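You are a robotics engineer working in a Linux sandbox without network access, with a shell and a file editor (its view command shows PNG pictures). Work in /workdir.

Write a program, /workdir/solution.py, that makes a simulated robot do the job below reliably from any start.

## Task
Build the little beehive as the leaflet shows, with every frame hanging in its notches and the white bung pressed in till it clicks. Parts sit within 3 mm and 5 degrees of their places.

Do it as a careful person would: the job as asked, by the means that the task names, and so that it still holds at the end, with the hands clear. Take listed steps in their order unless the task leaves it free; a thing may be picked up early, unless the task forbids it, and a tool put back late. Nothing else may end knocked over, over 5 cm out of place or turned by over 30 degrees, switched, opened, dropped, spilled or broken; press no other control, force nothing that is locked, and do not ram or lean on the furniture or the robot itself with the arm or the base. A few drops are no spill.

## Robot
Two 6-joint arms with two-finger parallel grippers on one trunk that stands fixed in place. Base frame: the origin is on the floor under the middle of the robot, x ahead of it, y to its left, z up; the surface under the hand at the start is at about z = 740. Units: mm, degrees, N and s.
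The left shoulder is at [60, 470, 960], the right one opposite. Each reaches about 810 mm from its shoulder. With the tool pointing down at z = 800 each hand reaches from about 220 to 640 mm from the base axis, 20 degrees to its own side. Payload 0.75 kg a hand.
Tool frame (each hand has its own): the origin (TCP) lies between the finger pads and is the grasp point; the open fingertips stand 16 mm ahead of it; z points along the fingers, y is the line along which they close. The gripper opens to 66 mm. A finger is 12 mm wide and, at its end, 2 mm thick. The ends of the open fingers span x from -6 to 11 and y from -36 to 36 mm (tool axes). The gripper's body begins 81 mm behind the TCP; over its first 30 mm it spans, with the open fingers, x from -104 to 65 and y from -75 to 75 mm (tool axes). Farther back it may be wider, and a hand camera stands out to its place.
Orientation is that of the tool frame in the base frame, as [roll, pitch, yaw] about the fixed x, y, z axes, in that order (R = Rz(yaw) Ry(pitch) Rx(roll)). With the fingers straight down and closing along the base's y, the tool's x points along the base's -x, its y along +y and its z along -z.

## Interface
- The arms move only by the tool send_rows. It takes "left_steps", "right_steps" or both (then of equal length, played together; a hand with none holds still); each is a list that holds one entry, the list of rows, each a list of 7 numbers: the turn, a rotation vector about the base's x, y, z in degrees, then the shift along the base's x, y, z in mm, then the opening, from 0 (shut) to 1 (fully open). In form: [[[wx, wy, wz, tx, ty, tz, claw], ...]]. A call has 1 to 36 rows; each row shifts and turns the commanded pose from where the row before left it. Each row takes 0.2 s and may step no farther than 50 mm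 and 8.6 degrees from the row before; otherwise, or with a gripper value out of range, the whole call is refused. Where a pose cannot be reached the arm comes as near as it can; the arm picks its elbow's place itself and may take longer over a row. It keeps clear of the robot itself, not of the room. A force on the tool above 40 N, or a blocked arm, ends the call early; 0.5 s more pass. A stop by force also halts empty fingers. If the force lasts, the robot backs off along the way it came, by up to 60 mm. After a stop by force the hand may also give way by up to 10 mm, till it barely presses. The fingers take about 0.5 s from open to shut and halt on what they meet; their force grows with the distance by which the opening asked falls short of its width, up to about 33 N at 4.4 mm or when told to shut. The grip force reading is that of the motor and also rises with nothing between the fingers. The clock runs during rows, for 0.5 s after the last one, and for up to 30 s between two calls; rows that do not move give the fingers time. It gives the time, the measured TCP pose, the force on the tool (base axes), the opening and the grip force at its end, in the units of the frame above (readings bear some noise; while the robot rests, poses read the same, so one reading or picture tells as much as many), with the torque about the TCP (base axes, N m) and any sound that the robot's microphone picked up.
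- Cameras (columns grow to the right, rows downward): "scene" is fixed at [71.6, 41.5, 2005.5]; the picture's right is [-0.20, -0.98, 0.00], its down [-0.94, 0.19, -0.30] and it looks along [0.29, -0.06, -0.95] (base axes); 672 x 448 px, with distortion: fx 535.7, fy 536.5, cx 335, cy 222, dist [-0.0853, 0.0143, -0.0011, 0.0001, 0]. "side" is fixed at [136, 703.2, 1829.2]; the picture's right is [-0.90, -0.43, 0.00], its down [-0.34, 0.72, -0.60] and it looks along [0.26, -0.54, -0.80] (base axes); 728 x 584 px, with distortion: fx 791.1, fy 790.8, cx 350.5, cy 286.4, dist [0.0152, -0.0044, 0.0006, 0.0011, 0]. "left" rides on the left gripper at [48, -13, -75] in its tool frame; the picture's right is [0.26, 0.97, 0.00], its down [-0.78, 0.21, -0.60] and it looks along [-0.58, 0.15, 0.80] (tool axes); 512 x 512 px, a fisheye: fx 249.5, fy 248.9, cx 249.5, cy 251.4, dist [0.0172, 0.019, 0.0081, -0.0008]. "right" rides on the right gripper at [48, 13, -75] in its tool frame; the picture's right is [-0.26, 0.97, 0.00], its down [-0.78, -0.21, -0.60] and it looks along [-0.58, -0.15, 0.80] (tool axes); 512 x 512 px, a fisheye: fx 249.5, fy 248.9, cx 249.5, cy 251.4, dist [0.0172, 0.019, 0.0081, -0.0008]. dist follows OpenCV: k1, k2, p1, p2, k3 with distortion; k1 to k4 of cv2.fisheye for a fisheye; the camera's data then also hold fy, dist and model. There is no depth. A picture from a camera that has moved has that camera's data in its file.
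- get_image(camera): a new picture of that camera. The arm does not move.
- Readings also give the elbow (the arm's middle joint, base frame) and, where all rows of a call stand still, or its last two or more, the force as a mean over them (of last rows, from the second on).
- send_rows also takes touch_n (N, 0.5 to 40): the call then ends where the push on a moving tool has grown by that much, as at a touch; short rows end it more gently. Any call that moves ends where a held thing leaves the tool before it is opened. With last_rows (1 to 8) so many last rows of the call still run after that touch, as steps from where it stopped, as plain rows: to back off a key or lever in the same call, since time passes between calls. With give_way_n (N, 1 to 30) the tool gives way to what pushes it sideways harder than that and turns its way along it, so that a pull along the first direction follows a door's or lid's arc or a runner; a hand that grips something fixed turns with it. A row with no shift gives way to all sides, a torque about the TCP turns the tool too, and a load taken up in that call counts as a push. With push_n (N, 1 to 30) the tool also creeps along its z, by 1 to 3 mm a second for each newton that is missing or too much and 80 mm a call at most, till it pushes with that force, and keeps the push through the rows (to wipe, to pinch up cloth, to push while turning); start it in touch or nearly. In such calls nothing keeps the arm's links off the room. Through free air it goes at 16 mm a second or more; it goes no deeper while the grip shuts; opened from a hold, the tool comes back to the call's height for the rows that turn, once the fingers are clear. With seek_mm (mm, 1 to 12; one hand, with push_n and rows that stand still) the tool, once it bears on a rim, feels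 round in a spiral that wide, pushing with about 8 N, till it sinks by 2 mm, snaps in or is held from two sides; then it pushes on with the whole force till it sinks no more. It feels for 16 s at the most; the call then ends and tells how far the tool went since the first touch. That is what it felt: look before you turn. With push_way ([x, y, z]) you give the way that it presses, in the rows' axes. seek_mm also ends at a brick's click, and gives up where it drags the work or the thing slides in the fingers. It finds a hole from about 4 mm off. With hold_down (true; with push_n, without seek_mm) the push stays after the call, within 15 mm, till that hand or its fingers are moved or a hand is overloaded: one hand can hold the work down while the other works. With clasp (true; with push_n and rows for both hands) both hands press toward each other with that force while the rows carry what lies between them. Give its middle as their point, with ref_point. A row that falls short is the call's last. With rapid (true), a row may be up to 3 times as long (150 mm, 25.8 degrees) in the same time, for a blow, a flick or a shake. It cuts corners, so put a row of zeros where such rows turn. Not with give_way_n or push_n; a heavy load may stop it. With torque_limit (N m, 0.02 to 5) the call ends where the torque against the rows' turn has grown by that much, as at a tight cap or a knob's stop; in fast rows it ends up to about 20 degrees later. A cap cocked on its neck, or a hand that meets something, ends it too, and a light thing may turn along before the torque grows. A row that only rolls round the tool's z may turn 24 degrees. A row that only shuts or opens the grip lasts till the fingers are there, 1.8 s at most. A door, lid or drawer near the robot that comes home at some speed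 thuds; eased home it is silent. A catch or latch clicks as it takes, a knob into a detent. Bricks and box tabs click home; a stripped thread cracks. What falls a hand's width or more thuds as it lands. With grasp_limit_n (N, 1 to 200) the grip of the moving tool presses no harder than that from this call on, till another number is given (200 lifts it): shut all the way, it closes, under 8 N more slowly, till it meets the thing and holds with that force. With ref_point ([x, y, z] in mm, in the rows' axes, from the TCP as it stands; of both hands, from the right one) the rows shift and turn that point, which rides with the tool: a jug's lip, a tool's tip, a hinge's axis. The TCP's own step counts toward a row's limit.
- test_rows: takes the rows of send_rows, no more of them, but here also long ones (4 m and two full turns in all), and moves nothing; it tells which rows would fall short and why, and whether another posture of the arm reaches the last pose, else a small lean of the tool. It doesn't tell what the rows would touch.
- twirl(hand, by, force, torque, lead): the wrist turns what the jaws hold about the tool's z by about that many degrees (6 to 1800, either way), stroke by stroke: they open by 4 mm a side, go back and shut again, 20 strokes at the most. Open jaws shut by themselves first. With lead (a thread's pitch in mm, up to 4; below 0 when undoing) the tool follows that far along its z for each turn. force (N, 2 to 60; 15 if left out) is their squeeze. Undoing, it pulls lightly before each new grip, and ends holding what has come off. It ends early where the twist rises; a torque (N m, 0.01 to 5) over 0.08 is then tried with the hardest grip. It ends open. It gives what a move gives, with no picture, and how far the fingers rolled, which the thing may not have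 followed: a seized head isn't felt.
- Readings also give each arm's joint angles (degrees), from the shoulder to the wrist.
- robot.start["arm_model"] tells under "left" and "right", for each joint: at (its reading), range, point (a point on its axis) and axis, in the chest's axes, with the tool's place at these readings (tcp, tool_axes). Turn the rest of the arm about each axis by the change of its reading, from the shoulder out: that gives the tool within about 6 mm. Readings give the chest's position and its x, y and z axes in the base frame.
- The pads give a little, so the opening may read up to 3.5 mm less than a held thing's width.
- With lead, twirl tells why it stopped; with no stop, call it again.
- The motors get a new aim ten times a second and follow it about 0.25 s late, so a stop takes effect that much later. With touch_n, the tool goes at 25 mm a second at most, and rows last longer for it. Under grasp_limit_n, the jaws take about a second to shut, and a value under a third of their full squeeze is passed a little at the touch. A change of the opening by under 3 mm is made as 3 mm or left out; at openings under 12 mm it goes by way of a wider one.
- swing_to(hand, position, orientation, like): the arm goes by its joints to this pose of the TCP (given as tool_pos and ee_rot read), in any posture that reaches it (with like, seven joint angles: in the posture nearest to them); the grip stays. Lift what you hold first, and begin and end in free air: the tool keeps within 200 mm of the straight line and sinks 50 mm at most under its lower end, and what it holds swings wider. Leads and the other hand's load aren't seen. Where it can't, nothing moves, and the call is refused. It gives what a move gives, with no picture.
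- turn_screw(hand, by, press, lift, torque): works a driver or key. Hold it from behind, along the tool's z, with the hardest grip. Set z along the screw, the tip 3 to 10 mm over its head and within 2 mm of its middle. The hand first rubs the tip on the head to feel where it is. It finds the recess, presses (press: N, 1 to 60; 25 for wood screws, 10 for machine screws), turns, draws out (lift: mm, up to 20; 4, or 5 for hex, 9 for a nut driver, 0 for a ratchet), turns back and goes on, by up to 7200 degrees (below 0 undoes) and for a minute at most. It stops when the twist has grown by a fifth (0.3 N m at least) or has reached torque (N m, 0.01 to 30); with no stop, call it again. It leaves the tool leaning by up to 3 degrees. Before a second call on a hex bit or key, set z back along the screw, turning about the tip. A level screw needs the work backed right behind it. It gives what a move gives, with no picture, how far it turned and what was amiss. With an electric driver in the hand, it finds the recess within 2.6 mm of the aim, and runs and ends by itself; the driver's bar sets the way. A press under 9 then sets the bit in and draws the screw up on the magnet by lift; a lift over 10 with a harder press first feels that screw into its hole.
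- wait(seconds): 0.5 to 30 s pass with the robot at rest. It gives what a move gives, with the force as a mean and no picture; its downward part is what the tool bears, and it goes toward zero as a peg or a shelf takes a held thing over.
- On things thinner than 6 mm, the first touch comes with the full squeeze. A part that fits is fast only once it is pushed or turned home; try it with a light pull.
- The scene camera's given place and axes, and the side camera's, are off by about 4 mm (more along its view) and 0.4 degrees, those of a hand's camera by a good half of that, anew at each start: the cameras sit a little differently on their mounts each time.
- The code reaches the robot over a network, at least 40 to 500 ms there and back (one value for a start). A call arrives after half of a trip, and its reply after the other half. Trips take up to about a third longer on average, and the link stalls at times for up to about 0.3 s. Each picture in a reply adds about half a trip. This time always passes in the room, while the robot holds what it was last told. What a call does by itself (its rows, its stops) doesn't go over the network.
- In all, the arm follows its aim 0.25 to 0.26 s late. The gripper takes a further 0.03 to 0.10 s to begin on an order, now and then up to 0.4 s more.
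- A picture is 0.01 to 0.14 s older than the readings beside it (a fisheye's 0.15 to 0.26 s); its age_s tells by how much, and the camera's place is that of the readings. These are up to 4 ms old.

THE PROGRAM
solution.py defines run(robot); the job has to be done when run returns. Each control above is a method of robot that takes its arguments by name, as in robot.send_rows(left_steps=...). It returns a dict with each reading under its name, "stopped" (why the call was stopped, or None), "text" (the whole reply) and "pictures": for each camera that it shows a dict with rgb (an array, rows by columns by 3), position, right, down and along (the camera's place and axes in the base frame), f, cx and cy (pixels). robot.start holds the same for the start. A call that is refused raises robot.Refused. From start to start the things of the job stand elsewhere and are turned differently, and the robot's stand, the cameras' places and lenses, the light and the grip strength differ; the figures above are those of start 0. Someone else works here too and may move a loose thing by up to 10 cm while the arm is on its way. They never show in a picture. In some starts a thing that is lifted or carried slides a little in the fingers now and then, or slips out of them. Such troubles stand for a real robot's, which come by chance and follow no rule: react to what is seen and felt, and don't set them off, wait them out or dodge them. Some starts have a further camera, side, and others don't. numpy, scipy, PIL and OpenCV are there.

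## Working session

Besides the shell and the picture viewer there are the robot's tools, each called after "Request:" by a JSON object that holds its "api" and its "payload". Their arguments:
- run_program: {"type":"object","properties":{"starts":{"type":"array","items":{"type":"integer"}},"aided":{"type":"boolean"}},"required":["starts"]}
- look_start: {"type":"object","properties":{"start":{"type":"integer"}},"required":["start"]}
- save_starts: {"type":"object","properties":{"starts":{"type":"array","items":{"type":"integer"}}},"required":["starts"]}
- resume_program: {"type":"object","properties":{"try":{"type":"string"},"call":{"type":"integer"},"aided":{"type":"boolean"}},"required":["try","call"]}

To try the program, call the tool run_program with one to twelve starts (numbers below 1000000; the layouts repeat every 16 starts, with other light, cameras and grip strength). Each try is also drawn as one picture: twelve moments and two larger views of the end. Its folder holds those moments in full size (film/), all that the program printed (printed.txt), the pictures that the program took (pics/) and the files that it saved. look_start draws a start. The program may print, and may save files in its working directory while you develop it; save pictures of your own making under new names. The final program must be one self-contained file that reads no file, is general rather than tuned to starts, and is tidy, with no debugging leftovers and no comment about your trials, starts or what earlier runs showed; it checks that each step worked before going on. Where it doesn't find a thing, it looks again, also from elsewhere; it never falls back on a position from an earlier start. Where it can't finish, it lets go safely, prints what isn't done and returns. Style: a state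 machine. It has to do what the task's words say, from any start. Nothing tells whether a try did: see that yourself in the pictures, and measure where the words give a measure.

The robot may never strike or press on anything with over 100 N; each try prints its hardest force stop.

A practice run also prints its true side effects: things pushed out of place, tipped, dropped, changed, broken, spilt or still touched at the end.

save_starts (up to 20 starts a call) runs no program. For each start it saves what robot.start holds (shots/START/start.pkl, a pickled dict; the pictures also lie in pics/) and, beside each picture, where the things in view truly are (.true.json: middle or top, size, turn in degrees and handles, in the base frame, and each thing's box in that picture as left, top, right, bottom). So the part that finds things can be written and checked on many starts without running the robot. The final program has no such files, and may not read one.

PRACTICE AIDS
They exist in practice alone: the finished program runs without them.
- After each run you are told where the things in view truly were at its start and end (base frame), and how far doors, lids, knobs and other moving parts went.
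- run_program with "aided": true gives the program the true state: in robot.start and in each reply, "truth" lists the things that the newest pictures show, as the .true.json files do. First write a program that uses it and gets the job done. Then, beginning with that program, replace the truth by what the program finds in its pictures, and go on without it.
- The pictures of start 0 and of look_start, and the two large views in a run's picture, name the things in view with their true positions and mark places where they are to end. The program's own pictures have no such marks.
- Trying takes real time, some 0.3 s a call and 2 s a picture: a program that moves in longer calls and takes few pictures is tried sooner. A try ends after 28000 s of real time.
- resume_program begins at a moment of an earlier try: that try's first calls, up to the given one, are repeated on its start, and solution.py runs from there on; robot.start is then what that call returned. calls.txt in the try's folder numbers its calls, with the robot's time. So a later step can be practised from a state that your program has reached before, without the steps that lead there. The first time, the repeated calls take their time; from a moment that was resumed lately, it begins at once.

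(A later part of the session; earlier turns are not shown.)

```bash
cd /workdir; cat src/a_base.py src/k_job.py
```

```text
"""Builds the little beehive with two arms, in the order of its leaflet.

Pictures are matched against box models of the kit. One Kalman filter holds where every part is and how far the
arms and cameras are from their readings. The hive is slid over the table to where an arm can reach the next seat,
each part is steered into its seat by sight, and it is checked there before the next one is taken.
Units: mm, degrees, N.
"""
import collections
import functools
import itertools

import cv2
import numpy as np
from scipy import linalg, ndimage, sparse, spatial
from scipy.sparse import csgraph
from scipy.spatial.transform import Rotation

norm = np.linalg.norm
UP = np.array([0, 0, 1.0])


# ---------------------------------------------------------------------------------------------------- geometry

def pose(shift=(0, 0, 0), turn=(0, 0, 0)):
    """The 4 x 4 pose with this position and this rotation vector."""
    T = np.eye(4)
    T[:3, :3] = cv2.Rodrigues(np.radians(np.array(turn, float)))[0]
    T[:3, 3] = shift
    return T


def at(x=0, y=0, z=0, yaw=0):
    return pose((x, y, z), (0, 0, yaw))


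def turned(x=0, y=0, z=0):
    return pose(turn=(x, y, z))


def inverse(T):
    back = np.eye(4)
    back[:3, :3] = T[:3, :3].T
    back[:3, 3] = -T[:3, 3] @ T[:3, :3]
    return back


def apply(T, points):
    return np.asarray(points, float) @ T[:3, :3].T + T[:3, 3]


def turn_of(T):
    return np.degrees(Rotation.from_matrix(T[:3, :3]).as_rotvec())


def yaw_of(T):
    return np.degrees(np.arctan2(T[1, 0], T[0, 0]))


def flat(T, height):
    return at(*T[:2, 3], height, yaw_of(T))


def wrap(angle):
    return (angle + 180) % 360 - 180


def unit(v):
    return v / (norm(v, axis=-1, keepdims=True) + 1e-12)


def between(A, B, part):
    """The pose that lies this part of the way from A to B."""
    step = inverse(A) @ B
    return A @ pose(part * step[:3, 3], part * turn_of(step))


def apart(A, B):
    """Distance and angle between two poses."""
    step = inverse(A) @ B
    return norm(step[:3, 3]), norm(turn_of(step))


def adjoint(T):
    """Takes a small shift and turn in the axes of T to the same motion in the outer axes."""
    x, y, z = np.radians(T[:3, 3])
    A = np.zeros((6, 6))
    A[:3, :3] = A[3:, 3:] = T[:3, :3]
    A[:3, 3:] = np.array([[0, -z, y], [z, 0, -x], [-y, x, 0]]) @ T[:3, :3]
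    return A


# ---------------------------------------------------------------------------------------------------- the job

MEETING_ROOM = (300, -100, TABLE_Z + 250), (520, 100, TABLE_Z + 480)


def effort_aloft(arm, tools):
    """The cost of a hand's being at these poses and drawing back from them, clear of all and on its own side."""
    poses = np.array([tools, tools @ at(z=-2 * HOVER)])
    least = (poses[..., :3, :3] @ shape_of('hand').corners.T + poses[..., :3, 3:]).min((0, 3))
    aside = (tools @ at(z=-HAND))[:, 1, 3] * np.sign(SHOULDER[arm.side][1])
    clear = (least[:, 0] > shape_of('trunk').bounds[1, 0]) & (least[:, 2] > TABLE_Z + ABOVE_ALL) & (aside > 70)
    return np.where(clear, effort(arm.posture(poses)).max(0), np.inf)


class Job(Hands):
    """The state machine. Each state is a method that returns the next one."""
    PATIENCE = 12

    def __init__(self, robot):
        super().__init__(robot)
        self.fitted, self.failures, self.setbacks = {}, collections.Counter(), 0
        self.resume, self.takes, self.carries, self.presses = self.survey, 0, 0, 0
        self.routes = self.part = self.way = self.ways = self.seat = self.base = self.eyes = self.last_seen = None

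    def run(self):
        state = self.survey
        while state:
            dev_state(self, state)  # DEV
            try:
                state = state()
            except (Setback, self.robot.Refused) as trouble:
                print('Setback:', trouble)
                dev_trouble(self, trouble)  # DEV
                self.setbacks += self.PATIENCE // 2 if isinstance(trouble, Lost) else 1
                state = self.recover if self.setbacks < 2 * self.PATIENCE else None
        missing = [seat.kind for seat in LEAFLET if seat not in self.fitted]
        print('Not fitted: ' + ', '.join(missing) if missing else 'The hive is built.')

    # ------------------------------------------------------------------------------------------------ deciding

    def survey(self):
        """Finds everything from above."""
        for arm in self.arms:
            if not arm.camera.checked:
                picture = Picture(self.robot.start['pictures'][arm.side], arm.camera)
                arm.camera.checked = Sighting(picture, [arm.tool]).match_fingers(self.rng)
            arm.swing(arm.parked)
        for name in self.fixed_cameras:
            picture = self.picture(name)
            if name == 'scene':
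                self.table = table_outline(picture)
            self.find(picture, [root for root in self.roots() if not root.found])
        return self.calibrate

    def calibrate(self):
        """Learns from near views how far the arms are from their readings, and confirms each thing."""
        unsure = [root for root in self.roots() if root.kind != 'leaflet']
        for arm in self.arms:
            marks, views = [root for root in self.roots() if root.found and root.kind not in ('leaflet', 'bung')], 0
            marks.sort(key=lambda root: (root is not self.hive) * apart(root.pose, arm.shoulder.pose)[0])
            for mark in marks:
                if views < 2:
                    self.inspect(arm, mark)
                    views += arm.calibrated
                    unsure = [root for root in unsure if not views or root.shown < 60 or self.agreement(root) < 0.65]
            if not arm.calibrated:
                raise Lost(f"the {arm.side} hand's camera doesn't recognise the kit")
            self.review()
        for root in sorted(unsure, key=lambda root: (not root.found, root.pose[1, 3])):
            if root.shown < 60 or self.agreement(root) < 0.65:
                self.locate(root)
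        return self.choose

    def review(self):
        """Finds again whatever is no longer where it was."""
        self.doubtful = [root for root in self.doubtful if not root.parent]
        if self.doubtful:
            self.park_both()
        picture = self.picture('scene')
        for root in self.roots():
            root.loosen(0.5 * ON_TABLE)
        self.match(picture)
        dev_match(self, picture)  # DEV
        gone = [root for root in self.roots()
                if root in self.doubtful or root.shown and self.agreement(root) < 0.3 and root.kind != 'leaflet']
        if gone:
            self.doubtful += [root for root in self.find(picture, gone, SHIFTED) if root not in self.doubtful]
        while self.doubtful and all(arm.calibrated for arm in self.arms):
            self.locate(self.doubtful[-1])
            self.doubtful.pop()

    def steps_ahead(self):
        """The open seats in the leaflet's order, each with the handiest part that is left for it."""
        steps, taken = [], []
        for seat in LEAFLET[len(self.fitted):]:
            parts = [body for body in self.bodies
                     if body.kind == seat.kind and body not in (*self.fitted.values(), *taken)]
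            taken.append(min(parts, key=lambda part: (part.root is not self.hive, part.local[1, 3], -part.local[0, 3])
                             if part.kind == 'side wall' else (part.root is not self.hive, -part.local[0, 3])))
            steps.append(Step(self.arms, seat, taken[-1], self.obstacles(self.hive, *taken), self.failures))
        return steps

    def table_map(self, *without):
        return TableMap(placed(self.besides(*without)), self.table)

    def choose(self):
        """Plans where the hive must stand for each part, and picks what to do first."""
        self.resume = self.choose
        if len(self.fitted) == len(LEAFLET) or self.setbacks >= self.PATIENCE:
            return self.finish
        self.review()
        steps, stand = self.steps_ahead(), stand_of(self.hive.pose)
        self.part = steps[0].part
        if steps[0].too_far:
            return self.draw_near
        total, self.routes = HiveRoutes(self.table_map(self.hive), stand).plan(steps)
        small = [root for root in self.roots() if root.kind in ('feeder', 'bung')]
        if small and total > 6:
            cheaper, routes = HiveRoutes(self.table_map(self.hive, *small), stand).plan(steps)
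            if cheaper + 5 < total:
                self.routes = routes
                for self.part in small:
                    room = TableMap(placed([self.part]), WHOLE_AREA).room(routes[0], HiveRoutes.HALF)
                    if len(routes[0]) > 1 and room.min() < 6:
                        return self.set_aside
        dev_plan(self, total, steps)  # DEV
        if len(self.routes[0]) > 1:
            return self.slide_hive
        self.part, self.seat, self.base = steps[0].part, steps[0].seat, self.hive
        return self.begin(steps[0].free_ways(self.hive.pose))

    def begin(self, ways):
        """Sets out on the first of some ways. If that has the part handed over, the others are kept in reserve.
        A part that the fingers miss again and again may not stand as it seems to."""
        self.way, self.takes, self.last_seen = next(ways, None), self.takes + 1, self.part.pose
        if self.takes % 4 == 0:
            return self.seek
        if not self.way:
            raise Lost(f'no hand can bring the {self.part.kind} to its place')
        if not self.way.pick.pinch:
            return self.take
        self.ways = [way for way in (self.way, *ways) if way.arm is self.way.arm]
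        return self.pick_up

    # ------------------------------------------------------------------------------------------------ making room

    def slide_hive(self):
        self.setbacks += 0.5
        route = self.routes[0]
        route[1:-1] = (route[:-2] + 2 * route[1:-1] + route[2:]) / 4
        self.slide(self.hive, grips_of('floor'), np.array([hive_at(stand) for stand in route]))
        return self.choose

    def draw_near(self):
        """Hooks a part that is too far away to be lifted, and draws it toward the arm."""
        part = self.part
        if part.fallen and part.kind in STANDS:
            return self.set_aside
        if part.parent or part.fallen:
            raise Lost(f'no hand can get hold of the {part.kind}')
        self.setbacks += 0.5
        toward = unit((self.nearest_arm(part.pose[:3, 3]).shoulder.pose - part.pose)[:2, 3])
        path = np.array([at(*distance * toward) @ part.pose for distance in range(0, 111, 10)])
        stands = np.c_[path[:, :2, 3], np.full(len(path), yaw_of(part.pose))]
        room = self.table_map(part).room(stands, part.shape.bounds[1, :2])
        self.slide(part, hooks_of(part.kind), path[:max(np.r_[room < min(room[0], 8), True].argmax(), 3)])
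        return self.choose

    def set_aside(self):
        """Picks a handy spot, off all the hive's routes, for a part that is in their way or has to be stood up."""
        part, obstacles = self.part, self.obstacles(self.part)
        swept = [(self.hive.shape, hive_at(stand)) for stand in np.vstack(self.routes)]
        spots = np.array(list(itertools.product(range(230, 760, 15), range(-600, 500, 15), range(0, 360, 30))), float)
        room = TableMap(placed(self.besides(part)) + swept, self.table).room(spots, part.shape.bounds[1, :2])
        roomiest = np.argsort(self.rng.random(len(room)) * 5 - np.minimum(room, 45))[:1500]
        places, room = np.array([at(x, y, TABLE_Z, yaw) for x, y, yaw in spots[roomiest]]), room[roomiest]
        options = []
        for arm in self.arms:
            efforts = [effort(arm.posture(places @ grip.tool)) for grip in grips_of(part.kind)]
            unhandy = 2 * np.minimum(efforts, 2).mean(0) + (30 / np.clip(room, 1, 60)) ** 2
            for grip, pick in picks_of(arm, self.other(arm), part, obstacles, self.failures).items():
                costs = unhandy + effort(arm.posture(places @ grip.tool))
                costs += grip.cost + pick.cost + self.failures[arm, grip]
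                options += [Way(arm, grip, pick, places[i], 0, costs[i]) for i in np.argsort(costs)[:30]]
        self.seat, self.base = Seat(part.kind, np.eye(4), [0], [in_air(20, 3)]), None
        return self.begin(way for way in sorted(options, key=lambda way: way.cost)
                          if way.cost < 30 and way.grip.room(way.place, obstacles, 16) > 5)

    # ------------------------------------------------------------------------------------------------ fitting a part

    def pick_up(self):
        """Lifts a fallen part with the other hand, by whatever bit of it can be pinched."""
        giver, part = self.other(self.way.arm), self.part
        self.grasp(giver, part, self.way.pick.pinch)
        self.resume = self.hold_out
        for height in (10, 25, 50):
            self.watch([giver], part, 3)
            giver.rise(height)
        return self.hold_out

    def hold_out(self):
        """Holds the part out between the arms, turned so that the fitting hand can take it by its handle."""
        taker, giver, part = self.way.arm, self.other(self.way.arm), self.part
        if not giver.holds():
            raise Setback(f'the {part.kind} has slipped out')
        self.watch([giver], part, 3)
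        self.park(taker)
        spots = self.rng.uniform(*MEETING_ROOM, (6000, 3))
        turns = Rotation.from_quat(self.rng.normal(size=(len(spots), 4))).as_rotvec(degrees=True)
        poses = np.array(list(map(pose, spots, turns))) @ inverse(part.shape.centre)
        tightness = grips_beside(Grip(inverse(part.local), giver.grip.width), part.kind)
        holding, options = effort_aloft(giver, poses @ inverse(part.local)) - poses[:, 2, 2] / 4, []
        for way in self.ways:
            costs = holding + effort_aloft(taker, poses @ way.grip.tool)
            costs += way.cost - way.pick.cost + tightness.get(way.grip, np.inf) + self.failures[taker, way.grip]
            options.append((costs.min(), way, poses[costs.argmin()]))
        cost, self.way, meeting = min(options, key=lambda option: option[0])
        if cost == np.inf:
            raise Lost(f'the {part.kind} is held so that it cannot be handed over')
        self.travel(giver, meeting @ inverse(part.local))
        self.post(taker, meeting @ self.way.grip.tool @ at(z=-2 * HOVER))
        if not self.watch([taker, giver], part, 3):
            raise Setback(f'the {part.kind} has shifted in the fingers')
        return self.take

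    def take(self):
        arm, giver, part = self.way.arm, self.other(self.way.arm), self.part
        self.grasp(arm, part, self.way.grip, self.way.pick.lean)
        lift = part.lifted(part.pose, 22) @ inverse(part.pose)
        part.fallen, self.resume, self.takes, self.carries, self.presses = False, self.carry, 0, 0, 0
        if giver.load:
            giver.load, giver.way_out = None, -giver.tool.pose[:3, 2]
            self.let_go(giver)
            self.park(giver)
        self.watch([arm], part, 2)
        arm.guide(part.local, lift @ part.pose)
        return self.carry

    def swivel(self):
        return turn_of(self.part.local @ self.way.grip.tool)[1]

    def is_badly_held(self):
        """Whether a part for the hive has slid or swivelled so far in the fingers that it must be taken anew."""
        if self.base is not self.hive:
            return False
        grip = Grip(inverse(self.part.local), self.way.grip.width)
        return (grip.room(self.aim(*self.stations()[-1]), self.obstacles(self.part), 0) < -4
                or abs(self.swivel()) > 10 and self.setbacks < self.PATIENCE / 2)

    def is_push_fit(self):
        return self.part.kind == 'bung' and self.base is self.hive

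    def base_pose(self):
        """The pose of what the seat belongs to, shifted by the play of the parts that guide into it."""
        guides = [(part.local @ inverse(seat.poses[0]), seat)
                  for seat, part in self.fitted.items() if seat.kind == self.seat.guide]
        if not guides:
            return self.base.pose if self.base else np.eye(4)
        spots = np.array([self.seat.poses[0][:3, 3] + (0, seat.poses[0][1, 3], 0) for _, seat in guides])
        shifts = np.array([apply(T, spot) for (T, _), spot in zip(guides, spots)]) - spots
        yaw = -np.degrees(shifts[:, 0] @ spots[:, 1] / (spots[:, 1] @ spots[:, 1] + 1e-9))
        return self.base.pose @ at(*(spots + shifts).mean(0)[:2], 0, yaw) @ at(*-spots.mean(0)[:2])

    def stations(self):
        """The way down for the part as it now lies in the hand, as far as the gripper has room."""
        arm, part, seat = self.way.arm, self.part, self.seat
        grip, base = Grip(inverse(part.local), self.way.grip.width), self.base_pose()
        slides = np.linspace(self.way.slide, max(seat.most_slide, self.way.slide), 5)
        roomy = (z for z in slides if grip.room(base @ at(z=z) @ self.way.place, self.obstacles(part), 4) > 0)
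        slide = 4.5 if self.is_push_fit() else next(roomy, slides[-1])
        return min((seat.stations(self.way.place, slide, side) for side in (1, -1)),
                   key=lambda stations: max(strain(arm.posture(base @ T @ grip.tool)) for _, T in stations))

    def drooping(self, T, free):
        """A pose for the held part, with the swivel that it has in the fingers; in free air it is no lower for that."""
        pad, corners = inverse(self.part.local) @ PAD, self.part.shape.corners
        swivelled = T @ pad @ turned(y=self.swivel()) @ inverse(pad)
        return at(z=free * (apply(T, corners)[:, 2].min() - apply(swivelled, corners)[:, 2].min())) @ swivelled

    def aim(self, station, T):
        """The part's pose at a station. It may droop over the table or the rack, which right it as it comes down."""
        T = self.base_pose() @ T
        return self.drooping(T, station.free) if self.base in (None, self.body('rack')) else T

    def carry(self):
        """Brings the part over its place, and the other hand's camera beside it."""
        arm, part = self.way.arm, self.part
        if not arm.holds():
            raise Setback(f'the {part.kind} has slipped out')
        self.carries += 1
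        self.watch([arm], part, 2)
        if self.carries > 2 and self.base is self.hive or self.carries > 1 and self.is_badly_held():
            return self.put_back
        tools = [self.aim(station, T) @ inverse(part.local) for station, T in self.stations()]
        self.travel(arm, arm.within_reach(at(z=10) @ tools[0]))
        height, nearest = WATCHING.get(part.kind, (POST_TOP, 150)) if self.base is self.hive else (50, 180)
        spot = np.r_[(self.base_pose() @ self.way.place)[:2, 3], TABLE_Z + height]
        side = -self.hive.pose[:2, 0] if part.kind == 'gate' else (self.carries > 1) * self.rng.normal(size=2)
        self.eyes = self.post_watcher(arm, spot, tools, side, nearest)
        arm.tool.loosen(2 * arm.WOBBLE)
        self.hive.loosen(ON_TABLE)
        saved = self.belief.save()
        self.watch(self.eyes, part, 3, thorough=self.carries > 1)
        if self.base and self.base.shown > 50 and not self.sees(self.base):
            self.belief.restore(saved)
            for name in (self.eyes[0].side, *self.fixed_cameras):
                if self.find(self.picture(name), [self.base], SHIFTED):
                    break
            raise Setback(f'the {self.base.kind} is not where it was')
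        return self.insert

    def insert(self):
        """Lowers the part from station to station; where it snags, it is lifted and lowered anew."""
        arm, part = self.way.arm, self.part
        for attempt in range(4):
            if self.is_badly_held():
                raise Setback(f'the {part.kind} has shifted too far in the fingers')
            nudge = at(*self.rng.uniform(-0.7, 0.7, 2) * min(self.carries, 2) * (attempt + self.carries > 2))
            if all(self.steer(self.eyes, lambda: self.aim(station, nudge @ T), station)
                   for station, T in self.stations()):
                if self.is_push_fit():
                    arm.push(part.local, self.base_pose() @ self.way.place)
                return self.release
        raise Setback(f'the {part.kind} does not go in')

    def put_back(self):
        """Heads for where the part came from, or for a like place that is free, so that it can be taken anew.
        Where the hand reaches none, the part is tried again as it is held."""
        arm, part, (base, home), rack = self.way.arm, self.part, self.part.home, self.body('rack')
        slots = [T for kind, T in STANDS[base.kind] if kind == part.kind
                 and all(apart(other.local, T)[0] > 20 for other in self.group(base))] if base else []
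        self.carries = 0
        for lean, slot in itertools.product((0, -6, 6) if base is rack else (0,), [home, *slots]):
            place = slot @ turned(x=lean)
            T = base.pose @ place if base else place
            T = self.drooping(T, False) if base in (None, rack) else T
            if strain(arm.posture(T @ inverse(part.local))) < 1.1:
                depth = base.shape.bounds[1, 2] - apply(slot, part.shape.bounds[0])[2] if base else 0
                approach = [in_air(depth + 16, 2), in_air(depth + 5, 0.8), Station(depth + 4, 2.5)]
                self.seat, self.base = Seat(part.kind, place, [0], approach), base
                self.way = self.way._replace(place=place, slide=1)
                break
        return self.carry

    def release(self):
        self.way.arm.load, self.resume, self.last_seen = None, self.check, self.part.pose
        self.part.hand_to(self.base)
        place = inverse(self.base.pose) @ self.base_pose() @ self.way.place if self.base else self.way.place
        try:
            self.let_go(self.way.arm)
        finally:
            self.part.put(self.base, place, play_of(self.part) if self.base else 2 * ON_TABLE)
        return self.check

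    def press(self):
        """Presses the bung home and flat with the shut fingertips."""
        arm, bung = self.way.arm, self.part
        self.presses += 1
        self.post(arm, arm.within_reach(at(z=HOVER) @ self.hive.pose @ self.way.place @ self.way.grip.tool))
        self.look([arm])
        top = pose(apply(bung.pose, (0, 0, bung.shape.bounds[1, 2])))
        tips = inverse(arm.tool.pose) @ pose(apply(arm.tool.pose, FINGERTIP + (4, 0, 0)))
        arm.open_to(0)
        arm.guide(tips, at(z=12) @ top)
        arm.guide(tips, at(z=3) @ top)
        arm.push(tips, at(z=-2) @ top, least=23)
        arm.relax()
        arm.rise(45)
        bung.loosen((1, 1, 3, 2, 2, 0))
        return self.check

    def doubt_about(self, part):
        """Where else a part may be that has left the hand: caught too high in the hive, or farther along its stand."""
        if part.parent is None:
            return Doubt(part, 6 * ON_TABLE)
        if part.parent is self.hive:
            return Doubt(part, 2.5 * play_of(part), [at(z=z) for z in (8, 18, 28, 38)])
        others = placed([body for body in self.besides(part) if body.parent is part.parent])
        shifts = [at(x) for x in sorted(range(-72, 73, 12), key=abs)]
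        free = [T for T in shifts if clearance(apply(part.pose @ T, skin(part.kind)), others) > 1]
        return Doubt(part, 4 * IN_STAND, free, enough=SURE_MATCH)

    def check(self):
        """Looks whether the part sits in its place now that the hand has left it."""
        part = self.part
        self.hive.loosen(ON_TABLE)
        self.way.arm.open_to(FULL_OPENING)
        best, needed = 0, (GOOD_MATCH + (SURE_MATCH if part.fallen else POOR_MATCH)) / 2
        if self.base in (self.hive, None):
            self.look(self.eyes, Doubt(self.hive, 4 * ON_TABLE), self.doubt_about(part))
            best = part.match
        for eye in self.arms:
            if best < max(needed, GOOD_MATCH):
                self.inspect(eye, part, -part.pose[:2, 1] if part.kind == 'gate' else (0, 0), [self.doubt_about(part)])
                best = max(best, part.match)
        part.fallen = best < needed
        if part.fallen:
            return self.seek
        distance, angle = apart(part.local, self.way.place)
        dev_check(self, part)  # DEV
        if self.is_push_fit() and distance < 8 and self.presses < (1 if self.way.arm.clicks else 3):
            return self.press
        self.resume = self.choose
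        if self.base is self.hive:
            clicked_in = self.is_push_fit() and self.way.arm.clicks
            could_be_truer = abs((part.local - self.way.place)[1, 3]) > 1.9 and self.setbacks < 2 and not clicked_in
            if distance > (5 if clicked_in else 2.6) or angle > (7 if clicked_in else 4) or could_be_truer:
                raise Setback(f'the {part.kind} sits {distance:.1f} mm and {angle:.1f} degrees off')
            self.fitted[self.seat], self.setbacks = part, 0
            self.failures.clear()
        return self.choose

    # ------------------------------------------------------------------------------------------------ setbacks and end

    def recover(self):
        """Gets the hands into free air, and goes on from there."""
        for arm in self.arms:
            if arm.load:
                arm.open_to(0)
                if not arm.holds():
                    arm.load.hand_to(None)
                    arm.load, self.resume = None, self.follow_fall
            if arm.load:
                arm.rise(max(TABLE_Z + 160 - apply(arm.load.pose, arm.load.shape.corners)[:, 2].min(), 5))
            elif not self.is_parked(arm):
                self.let_go(arm)
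            if not arm.command_known:
                arm.swing(arm.joints.reading)
            arm.joints.loosen(ARM_DRIFT / 2)
        return self.resume if self.setbacks < self.PATIENCE else self.finish

    def follow_fall(self):
        """A part that left the hand right over its seat is looked for there, and any other first in its stand."""
        (base, place), self.last_seen = self.part.home, self.part.pose
        self.part.fallen = not self.base or norm((self.base.pose @ self.way.place - self.last_seen)[:2, 3]) > 20
        if not self.part.fallen:
            base, place = self.base, self.way.place
        if not base:
            return self.seek
        self.part.put(base, place, play_of(self.part))
        self.base, self.way = base, self.way._replace(place=place)
        self.eyes, self.resume = [self.way.arm], self.check
        return self.check

    def seek(self):
        """Searches the table for a part that has got away."""
        self.resume, self.part.fallen = self.seek, True
        self.part.put(None, self.last_seen, 5 * ON_TABLE)
        self.locate(self.part)
        return self.choose

    def finish(self):
        """Sets down whatever is still held, and takes the hands clear."""
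        for arm in self.arms:
            if arm.load:
                hand, obstacles = apply(arm.tool.pose, hand_skin(round(arm.width))), self.obstacles(arm.tool)
                points = np.vstack([apply(arm.load.pose, skin(arm.load.kind)), hand])
                arm.rise(next(z for z in itertools.count(0, -2) if clearance(points + (0, 0, z), obstacles) < 2))
                arm.load.hand_to(None)
                self.let_go(arm)
        self.park_both()
        return None


def run(robot):
    Job(robot).run()
```

```bash
cd /workdir; cat src/g_grips.py src/h_plan.py
```

```text
# ---------------------------------------------------------------------------------------------------- seats and grips

# A stop on the way down: its height and tolerance, the part's shift and lean along the seat's x and across it,
# whether the part is in free air there, and how much too high it may stay.
Station = collections.namedtuple('Station', 'height within along across free spare',
                                 defaults=((0, 0), (0, 0), False, 0))


class Seat:
    """A part's place: the poses that count, the stations on the way down to it, the least and the most height
    from which the part slides home by itself, how true it must be held there, and the kind of part whose play
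    moves the place."""

    def __init__(self, kind, place, yaws, approach, slide=(0, 0), within=2.5, guide=None):
        self.kind, self.axes, self.poses = kind, place, [place @ turned(z=yaw) for yaw in yaws]
        self.approach, (self.least_slide, self.most_slide), self.within, self.guide = approach, slide, within, guide

    def stations(self, place, slide, side):
        """The stations down to where the part is let go, with its poses; if it leans, one side's corner leads."""
        def offset(s):
            return pose((side * s.along[0], s.across[0], s.height), (s.across[1], side * s.along[1], 0))

        last = Station(slide, self.within, free=self.least_slide > 0, spare=max(self.most_slide - slide - 4, 0))
        stations = [s for s in self.approach if s.height > slide + 4] + [last]
        return [(s, self.axes @ offset(s) @ inverse(self.axes) @ place) for s in stations]

    def hive(self):
        """What stands before this part goes in."""
        earlier = LEAFLET[:LEAFLET.index(self)]
        return [(shape_of('floor'), np.eye(4))] + [(shape_of(seat.kind), seat.poses[0]) for seat in earlier]


def in_air(height, within, along=(0, 0), across=(0, 0)):
    return Station(height, within, along, across, free=True)


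def corner_first(lean, foot=FLOOR_TOP):
    """One corner enters between the posts and is moved up to them, and the other corner follows."""
    rim = POST_TOP - foot
    return [in_air(rim + 14, 1.0, (-2.5, lean)), in_air(rim + 1.5, 1.8, (-2, lean)),
            in_air(rim - 0.5, 1.0, (0.6, lean)), Station(rim - 14, 2.5, (0.5, 0.6 * lean)),
            Station(rim - 38, 2.5), Station(rim - 81, 2.5)]


# The gate's foot is laid against the wall, and then it too goes into its rails corner first.
INTO_RAILS = [in_air(112, 3, across=(-9, 0)), in_air(62, 2, (-2, 8), (-5, 3)), in_air(44, 1.2, (-2, 8), (-0.5, 3)),
              Station(41, 2.5, (-2, 8), (1.5, 3)), Station(36.5, 2.5, (-2, 8), (1.5, 3)),
              Station(35, 2.5, (1.5, 8), (1.2, 3)), Station(26, 2.5, (0.8, 3), (0.6, 2), spare=2)]
# The feeder enters well clear of the posts, and comes down between them and the floor's ridge.
BEHIND_RIDGE = [in_air(140, 2, across=(-5.5, 0)), in_air(106, 1.2, across=(-5.5, 0)), in_air(70, 2, across=(-2.5, 0)),
                in_air(11, 1.1)]
EITHER = (0, 180)
LEAFLET = [
    Seat('side wall', at(0, 62, FLOOR_TOP), [0], corner_first(3.5), slide=(0, 40)),
    Seat('side wall', at(0, -62, FLOOR_TOP), [0], corner_first(3.5), slide=(0, 40)),
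    Seat('end wall', at(107, 0, FLOOR_TOP, -90), EITHER, corner_first(5.5), slide=(0, 40)),
    Seat('entrance wall', at(-107, 0, FLOOR_TOP, -90), [0], corner_first(5.5), slide=(0, 40)),
    Seat('gate', at(-114.5, 0, FLOOR_TOP, -90), [0], INTO_RAILS, slide=(0, 12), guide='entrance wall'),
    Seat('feeder', at(77.6, 0, FLOOR_TOP, -90), (90, 270), BEHIND_RIDGE, slide=(4, 4), within=0.9),
    Seat('excluder', at(EXCLUDER_NOTCH, 0, WALL_TOP), EITHER, [in_air(106, 1.2), in_air(70, 1.8), in_air(13, 0.9)],
         slide=(0, 4), within=1.3, guide='side wall'),
    *(Seat('frame', at(x, 0, WALL_TOP), EITHER, [in_air(98, 1.8), in_air(50, 2.5), in_air(13, 0.9)],
           slide=(0, 4), within=1.3, guide='side wall') for x in FRAME_NOTCHES),
    Seat('crown board', at(z=WALL_TOP), [0], corner_first(3, foot=WALL_TOP)),
    Seat('bung', at(HOLE_X, 0, WALL_TOP), range(0, 360, 30), [in_air(35, 2), in_air(10, 0.7)], guide='crown board'),
    Seat('roof', at(z=POST_TOP - 30), EITHER, [in_air(50, 3), in_air(36, 1.6), in_air(5, 1.2)]),
]
# The height at which the free hand's camera aims while a part goes in, and how near it may come.
WATCHING = {'gate': (50, 150), 'crown board': (110, 210), 'roof': (90, 270)}

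# Ridges to take a thing by: middle of the top, yaw, width, places along it, depth of the tips, depth per cos(tilt).
HANDLES = {
    'side wall': [((0, 0, 100), 0, 10, range(-75, 76, 15), 20, 12)],
    'end wall': [((0, 0, 100), 0, 10, range(-40, 41, 10), 12, 12)],
    'entrance wall': [((0, 0, 100), 0, 10, range(-40, 41, 10), 12, 12)],
    'gate': [((0, -9, 51.5), 90, 24, [0], 10, 3)],
    'feeder': [((0, 0, 84), 0, 11, (-5, 0, 5, 8), 10, 3), ((15.5, 0, 84), 90, 2.6, (-20, 20), 12, 3),
               ((-15.5, 0, 84), 90, 2.6, (-20, 20), 12, 3)],
    'excluder': [((0, 0, 0), 90, 8, range(-40, 41, 10), 10.5, 3)],
    'frame': [((0, 0, 0), 90, 18, range(-40, 41, 10), 10, 2)],
    'crown board': [((0, 0, 21.6), 0, 16, range(-20, 21, 10), 13, 0)],
    'bung': [((0, 0, 19.6), yaw, 30, [0], 9.5, 0) for yaw in range(0, 180, 30)],
    'roof': [((0, 0, 55), 0, 17, range(-20, 21, 5), 15.5, 0)],
    'floor': [((x, y, POST_TOP), yaw, 23.4, (-4, 4, 8, 12), 20, 3)
              for x in (-107, 107) for y in (-62, 62) for yaw in (0, 90)],
}
WEIGHT = {'side wall': 1.0, 'end wall': 0.55, 'entrance wall': 0.55, 'feeder': 0.6, 'crown board': 1.0, 'roof': 3.0,
          'floor': 10.0}
TILTS = (-20, 0, 10, 20, 30, 40, 50, 60, 68)
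HOVER = 55
MOST_BURDEN = 1420


class Grip:
    """Where the tool is in a thing's axes while it holds the thing, with the fingers shut on it or loosely round it."""

    def __init__(self, tool, width, cost=0, shut=True):
        self.tool, self.width, self.cost, self.shut = tool, width, cost, shut

    def skin(self, gap):
        return apply(self.tool, hand_skin(round(min(self.width + gap, FULL_OPENING))))

    def room(self, T, obstacles, gap):
        """The gripper's clearance, opened by this gap, while the thing is at T."""
        return clearance(apply(T, self.skin(gap)), obstacles, 8)

    def hover(self, body, height=HOVER):
        """The shift that takes the hand so far off a thing: upward, or backward off one that has fallen."""
        return pose(height * (-body.pose @ self.tool if body.fallen else body.pose)[:3, 2])


@functools.lru_cache(None)
def grips_of(kind):
    grips = []
    for top, yaw, width, places, depth, more in HANDLES[kind]:
        for side, place, tilt in itertools.product((0, 180), places, TILTS):
            sin, cos = np.sin(np.radians(tilt)), np.cos(np.radians(tilt))
            tool = at(*top, yaw + side) @ tool_pose((place, 0, 5.5 * abs(sin) - depth - more * cos), 0, tilt)
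            lever = apply(tool, -7 * UP) - top if kind == 'floor' else (tool @ PAD)[:3, 3]
            grip = Grip(tool, width, (norm(lever[:2]) * WEIGHT.get(kind, 0.4) / 50) ** 2 + ((tilt - 15) / 55) ** 2)
            if grip.room(np.eye(4), [(shape_of(kind), np.eye(4))], 5) > 1:
                grips.append(grip)
    return grips


@functools.lru_cache(None)
def pinches_of(kind):
    """Grips, from any side, on any bit of a part that fits between the fingers; for a part that has fallen."""
    def consider(solid, axis, pads):
        tool = pads @ turned(z=rng.choice(EITHER)) @ inverse(PAD)
        contact = 4 * (shape.distances(apply(tool, pad))[:, solid] < 0).sum()
        lever = norm(pads[:3, 3] - shape.mass_centre) * WEIGHT.get(kind, 0.4)
        pinch = Grip(tool, 2 * shape.half[solid, axis], (80 + lever) / max(contact, 1))
        if contact > 35 and pinch.room(np.eye(4), [(shape, pose(z * tool[:3, 2])) for z in (0, 3)], 5) > 0.8:
            pinches[pinch] = solid, axis, pads

    shape, rng, pinches = shape_of(kind), np.random.default_rng(0), {}
    pad = FINGERTIP - np.array(list(itertools.product(range(-5, 6, 2), [0], range(2, 20, 2))))
    for solid, axis in rng.choice(np.argwhere(shape.half < 25), 15000):
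        across, is_round = np.eye(3)[axis], shape.round[solid]
        spot = shape.middle[solid] + shape.half[solid] * rng.uniform(-1, 1, 3) * (1 - across) * (UP if is_round else 1)
        squared = at(*spot, is_round * rng.uniform(0, 360)) @ turned(*np.cross((0, 90, 0), across))
        consider(solid, axis, squared @ turned(y=rng.uniform(0, 360)))
    for solid, axis, pads in itertools.cycle(list(pinches.values())):
        if len(pinches) > 5000:
            return list(pinches)
        consider(solid, axis, pads @ pose(rng.normal(0, (3, 0, 3)), rng.normal(0, (0, 15, 0))))


@functools.lru_cache(None)
def grips_beside(pinch, kind):
    """The grips that leave room for another hand that holds a part by this pinch, and what their tightness costs."""
    holder, costs = spatial.cKDTree(pinch.skin(6)), {}
    for grip in grips_of(kind):
        points = np.vstack([grip.skin(14), grip.skin(50) - 45 * grip.tool[:3, 2]])
        room = holder.query(points, distance_upper_bound=30)[0].min()
        if room > 10:
            costs[grip] = (25 / room) ** 2
    return costs


@functools.lru_cache(None)
def ways_into(seat):
    """(grip, the part's pose in the hive, the height at which the fingers let go, cost) for all that fit."""
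    ways = []
    for grip, T in itertools.product(grips_of(seat.kind), seat.poses):
        for slide in np.unique(np.linspace(seat.least_slide, seat.most_slide, 5 if seat.most_slide > 10 else 2)):
            room = grip.room(at(z=slide) @ T, seat.hive, 4)
            if room > 1:
                ways.append((grip, T, slide, grip.cost + 0.4 * slide / max(seat.most_slide, 1) + max(0, 4 - room) / 6))
                break
    return ways


def effort(q):
    """The cost of working in these postures."""
    awkward = strain(q)
    return np.where(awkward < 1, 2 * awkward ** 4, np.inf)


# What taking a part by some grip costs, how the part leans then, and the pinch by which the other hand holds it out.
Pick = collections.namedtuple('Pick', 'cost lean pinch', defaults=(0, 0, None))


def direct_picks(arm, part, grips, obstacles, lean=0):
    """Those of some grips by which an arm can take a part from where it is, with their picks, the best first."""
    lift = 25 if part.root.kind in ('rack', 'block', part.kind) else 100
    T, tools = part.pose @ turned(x=lean), np.array([grip.tool for grip in grips])
    low, high = (arm.posture(part.lifted(T, height) @ tools) for height in (0, lift))
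    costs = np.maximum(effort(low), effort(high)) / 2 + (lean / 8) ** 2
    if not part.parent:
        costs[burden(low, part) > MOST_BURDEN] = np.inf
    for grip, cost in sorted(zip(grips, costs), key=lambda pair: pair[0].cost + pair[1]):
        if (cost < np.inf and grip.room(T, obstacles, 12 + 3.5 * abs(lean)) > 1.5
                and grip.room(grip.hover(part) @ T, obstacles, FULL_OPENING) > 6):
            yield grip, Pick(cost, lean)


def handed_picks(giver, part, obstacles, failures):
    """Grips and picks by which a fallen part can be taken over from the other hand, once that has pinched it."""
    failed = [pinch.tool for pinch in pinches_of(part.kind) if failures[giver, pinch]]
    pinches = direct_picks(giver, part, pinches_of(part.kind), obstacles)
    for pinch, pick in itertools.islice((pair for pair in pinches if grips_beside(pair[0], part.kind)), 60):
        cost = 1 + pinch.cost + pick.cost + sum(sum(apart(pinch.tool, T)) < 40 for T in failed)
        for grip, tightness in grips_beside(pinch, part.kind).items():
            yield grip, Pick(cost + tightness, 0, pinch)


def picks_of(arm, other, part, obstacles, failures):
    """An arm's cheapest pick for each grip. A wall that is too far away can be tipped toward the arm in its rack."""
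    leans = (0, -7, 7, -13, 13) if part.root.kind == 'rack' else (0,)
    picks = [pair for lean in leans for pair in direct_picks(arm, part, grips_of(part.kind), obstacles, lean)]
    if part.fallen:
        picks += itertools.islice(direct_picks(arm, part, pinches_of(part.kind), obstacles), 60)
        picks += handed_picks(other, part, obstacles, failures)
    return dict(sorted(picks, key=lambda pair: -pair[1].cost))


def hooks_of(kind):
    """Grips that are rolled toward either finger: too skew to lift a thing, but good to draw it over the table."""
    hooks = []
    for grip, roll in itertools.product(grips_of(kind), (-30, -20, -10, 0, 10, 20, 30)):
        rise = (grip.width / 2 + 7) * abs(np.sin(np.radians(roll)))
        tool = at(z=rise) @ grip.tool @ pose(FINGERTIP, (roll, 0, 0)) @ pose(-FINGERTIP)
        hooks.append(Grip(tool, grip.width + abs(roll) / 4, grip.cost + (roll / 20) ** 2, shut=not roll))
    return hooks


# ---------------------------------------------------------------------------------------------------- planning

HIVE_MIDDLE = at(x=-20)


def outline(shape, T):
    return cv2.convexHull(np.float32(apply(T, shape.corners)[:, :2]))[:, 0]


class TableMap:
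    """How far each spot lies from some (shape, pose) pairs, and from just beyond the table's edge."""
    CELL = 2.0

    def __init__(self, obstacles, table):
        free = np.zeros(np.int32(np.ptp(WORK_AREA, axis=0) / self.CELL)[::-1], np.uint8)
        cv2.fillConvexPoly(free, self.cells(table), 1)
        free = cv2.dilate(free, np.ones((11, 11)))
        for shape, T in obstacles:
            cv2.fillConvexPoly(free, self.cells(outline(shape, T)), 0)
        self.distance = (ndimage.distance_transform_edt(free) - ndimage.distance_transform_edt(1 - free)) * self.CELL

    def cells(self, spots):
        return np.int32(np.rint((np.clip(spots, WORK_AREA[0], WORK_AREA[1] - self.CELL) - WORK_AREA[0]) / self.CELL))

    def room(self, stands, half):
        """The clearance of a rectangle with these half sizes at each stand (x, y, yaw)."""
        grid = np.array(list(itertools.product(*(np.linspace(-h, h, int(h / 8) + 2) for h in half))))
        grid = grid[(abs(grid) == half).any(1) | (np.arange(len(grid)) % 3 == 0)]
        cos, sin = np.cos(np.radians(stands[:, 2])), np.sin(np.radians(stands[:, 2]))
        least = np.inf
        for x, y in grid:
            i, j = self.cells(stands[:, :2] + np.c_[cos * x - sin * y, sin * x + cos * y]).T
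            least = np.minimum(least, self.distance[j, i])
        return least


class HiveRoutes:
    """All stands (x, y, yaw) of the hive's middle on a grid, and the cost of sliding it between them."""
    AXES = (np.arange(310, 721, 10.0), np.arange(-330, 201, 10.0), np.arange(-180, 180, 7.5))
    HALF = (139, 74)
    SHIFT_COST = 1.5

    def __init__(self, table, start):
        axes = [axis + value - axis[abs(axis - value).argmin()] for axis, value in zip(self.AXES, start)]
        stands = np.stack(np.meshgrid(*axes, indexing='ij'), -1)
        room = table.room(stands.reshape(-1, 3), self.HALF).reshape(stands.shape[:3])
        free = room >= min(5, table.room(start[None], self.HALF)[0] - 1)
        self.stands, self.toll = stands[free], 1 + np.maximum(0, 16 - room[free]) ** 2 / 30
        self.here = norm(self.stands - start, axis=1).argmin()
        number = np.pad(np.where(free, np.cumsum(free).reshape(free.shape) - 1, -1), ((1, 1), (1, 1), (0, 0)),
                        constant_values=-1)
        joins = []
        for step in list(itertools.product((-1, 0, 1), repeat=3))[:13]:
            other = np.roll(number, step, (0, 1, 2))
            a, b = number[(number >= 0) & (other >= 0)], other[(number >= 0) & (other >= 0)]
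            joins.append((norm(np.multiply(step, (0.04, 0.04, 0.1))) * (self.toll[a] + self.toll[b]) / 2, a, b))
        cost, a, b = map(np.concatenate, zip(*joins))
        count = len(self.stands)
        self.graph = sparse.csr_matrix((np.r_[cost, cost], (np.r_[a, b], np.r_[b, a])), (count, count + 1))

    def cheapest(self, costs):
        """The least total of steps that have these costs by stand, and the route that leads to each step."""
        ahead, count, choices = 0, len(self.stands), []
        for number, cost in reversed(list(enumerate(costs))):
            staying = ahead + np.minimum(cost, OUT_OF_REACH) + 0.01
            graph = sparse.vstack([self.graph * (1 + 0.04 * number), sparse.csr_matrix(np.r_[staying, 0])])
            moving, toward = csgraph.dijkstra(graph, indices=count, return_predecessors=True)
            ahead = np.minimum(staying, moving[:count] + self.SHIFT_COST)
            choices.insert(0, (ahead < staying, toward))
        path, routes = [self.here], []
        for moves, toward in choices:
            path = path[-1:]
            while moves[path[0]] and toward[path[-1]] != count:
                path.append(toward[path[-1]])
            routes.append(np.c_[self.stands[path, :2], np.unwrap(self.stands[path, 2], period=360)])
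        return ahead[self.here], routes

    def plan(self, steps):
        """The cheapest routes, leaving out stands at which the hand would meet something."""
        costs = [step.cost(self.stands) for step in steps]
        for _ in range(12):
            total, routes = self.cheapest(costs)
            extras = [step.least_cost(hive_at(route[-1])) - cost[self.near(route[-1]).argmin()]
                      for step, route, cost in zip(steps, routes, costs)]
            if max(extras) < 2:
                break
            for extra, route, cost in zip(extras, routes, costs):
                cost += (extra >= 2) * extra * (self.near(route[-1]) < 25)
        return total + sum(extra for extra in extras if extra >= 2), routes

    def near(self, stand):
        return np.hypot(norm(self.stands[:, :2] - stand[:2], axis=1), 2 * wrap(self.stands[:, 2] - stand[2]))


def stand_of(T):
    return np.r_[(T @ HIVE_MIDDLE)[:2, 3], yaw_of(T)]


def hive_at(stand):
    return at(*stand[:2], TABLE_Z, stand[2]) @ inverse(HIVE_MIDDLE)


OUT_OF_REACH = 50.0
Way = collections.namedtuple('Way', 'arm grip pick place slide cost')


class Reach:
    """What the best of some ways into a seat costs an arm, by the hive's distance and turn from its shoulder."""
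    DISTANCES, TURNS = np.arange(380, 860, 10), np.arange(-180, 181, 5)
    HIVES = np.array([hive_at((d, 0, t)) for d, t in itertools.product(DISTANCES, TURNS)])

    def __init__(self, arm, seat, ways):
        self.arm, self.ways = arm, ways
        above = seat.approach[0].height
        self.tools = np.array([[at(z=z) @ way.place @ way.grip.tool for z in (way.slide, above)] for way in ways])
        best = np.full(len(self.HIVES), OUT_OF_REACH)
        for way, tools in zip(ways, np.round(at(z=-SHOULDER[arm.side][2]) @ self.tools, 6) + 0):
            best = np.minimum(best, way.cost + self.efforts(tools.tobytes()))
        self.table = best.reshape(len(self.DISTANCES), -1)

    @staticmethod
    @functools.lru_cache(None)
    def efforts(tools):
        return np.float16(effort(joints_for(Reach.HIVES @ np.frombuffer(tools).reshape(2, 1, 4, 4))).max(0))

    def cost(self, stands, margin=6):
        x, y = (stands[:, :2] - self.arm.shoulder.pose[:2, 3]).T
        turn = wrap(stands[:, 2] - np.degrees(np.arctan2(y, x)))
        cells = [(np.hypot(x, y) + margin - self.DISTANCES[0]) / 10, (turn - self.TURNS[0]) / 5]
        return ndimage.map_coordinates(self.table, cells, order=1, cval=OUT_OF_REACH)

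    def priced(self, hive):
        costs = effort(self.arm.posture(hive @ self.tools)).max(1)
        return [way._replace(cost=way.cost + cost) for way, cost in zip(self.ways, costs)]


class Step:
    """A part, its seat, and the ways in which the arms can take it there past some obstacles."""

    def __init__(self, arms, seat, part, obstacles, failures):
        self.seat, self.part, self.obstacles = seat, part, obstacles
        if part.fallen and part.root.kind == 'floor':
            obstacles = obstacles + self.built(part.root.pose)
        picks = [picks_of(*pair, part, obstacles, failures) for pair in (arms, arms[::-1])]
        self.too_far = not any(grip in own for own in picks for grip, *_ in ways_into(seat))
        if self.too_far:        # it will be drawn nearer first
            nearest = min(arms, key=lambda arm: apart(arm.shoulder.pose, part.pose)[0])
            picks = [dict.fromkeys(grips_of(part.kind) if arm is nearest else [], Pick()) for arm in arms]
        ways = [[Way(arm, grip, own[grip], place, slide, cost + own[grip].cost + failures[arm, grip])
                 for grip, place, slide, cost in ways_into(seat) if grip in own] for arm, own in zip(arms, picks)]
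        self.reaches = [Reach(arm, seat, own) for arm, own in zip(arms, ways) if own]

    def built(self, hive):
        return [(shape, hive @ T) for shape, T in self.seat.hive]

    def cost(self, stands):
        return np.min([reach.cost(stands) for reach in self.reaches], 0)

    def free_ways(self, hive):
        """The ways that are free with the hive at this pose, the cheapest first."""
        part, built = self.part, self.built(hive)
        for way in sorted((way for reach in self.reaches for way in reach.priced(hive)), key=lambda way: way.cost):
            first = way.pick.pinch or way.grip
            if (way.cost < np.inf and way.grip.room(hive @ at(z=way.slide) @ way.place, self.obstacles, 8) > 5
                    and (self.too_far or part.root.kind == 'floor' or first.room(part.pose, built, 24) > 5
                         and first.room(first.hover(part) @ part.pose, built, FULL_OPENING) > 5)):
                yield way

    def least_cost(self, hive):
        return min(next((way.cost for way in self.free_ways(hive)), np.inf), OUT_OF_REACH)
```

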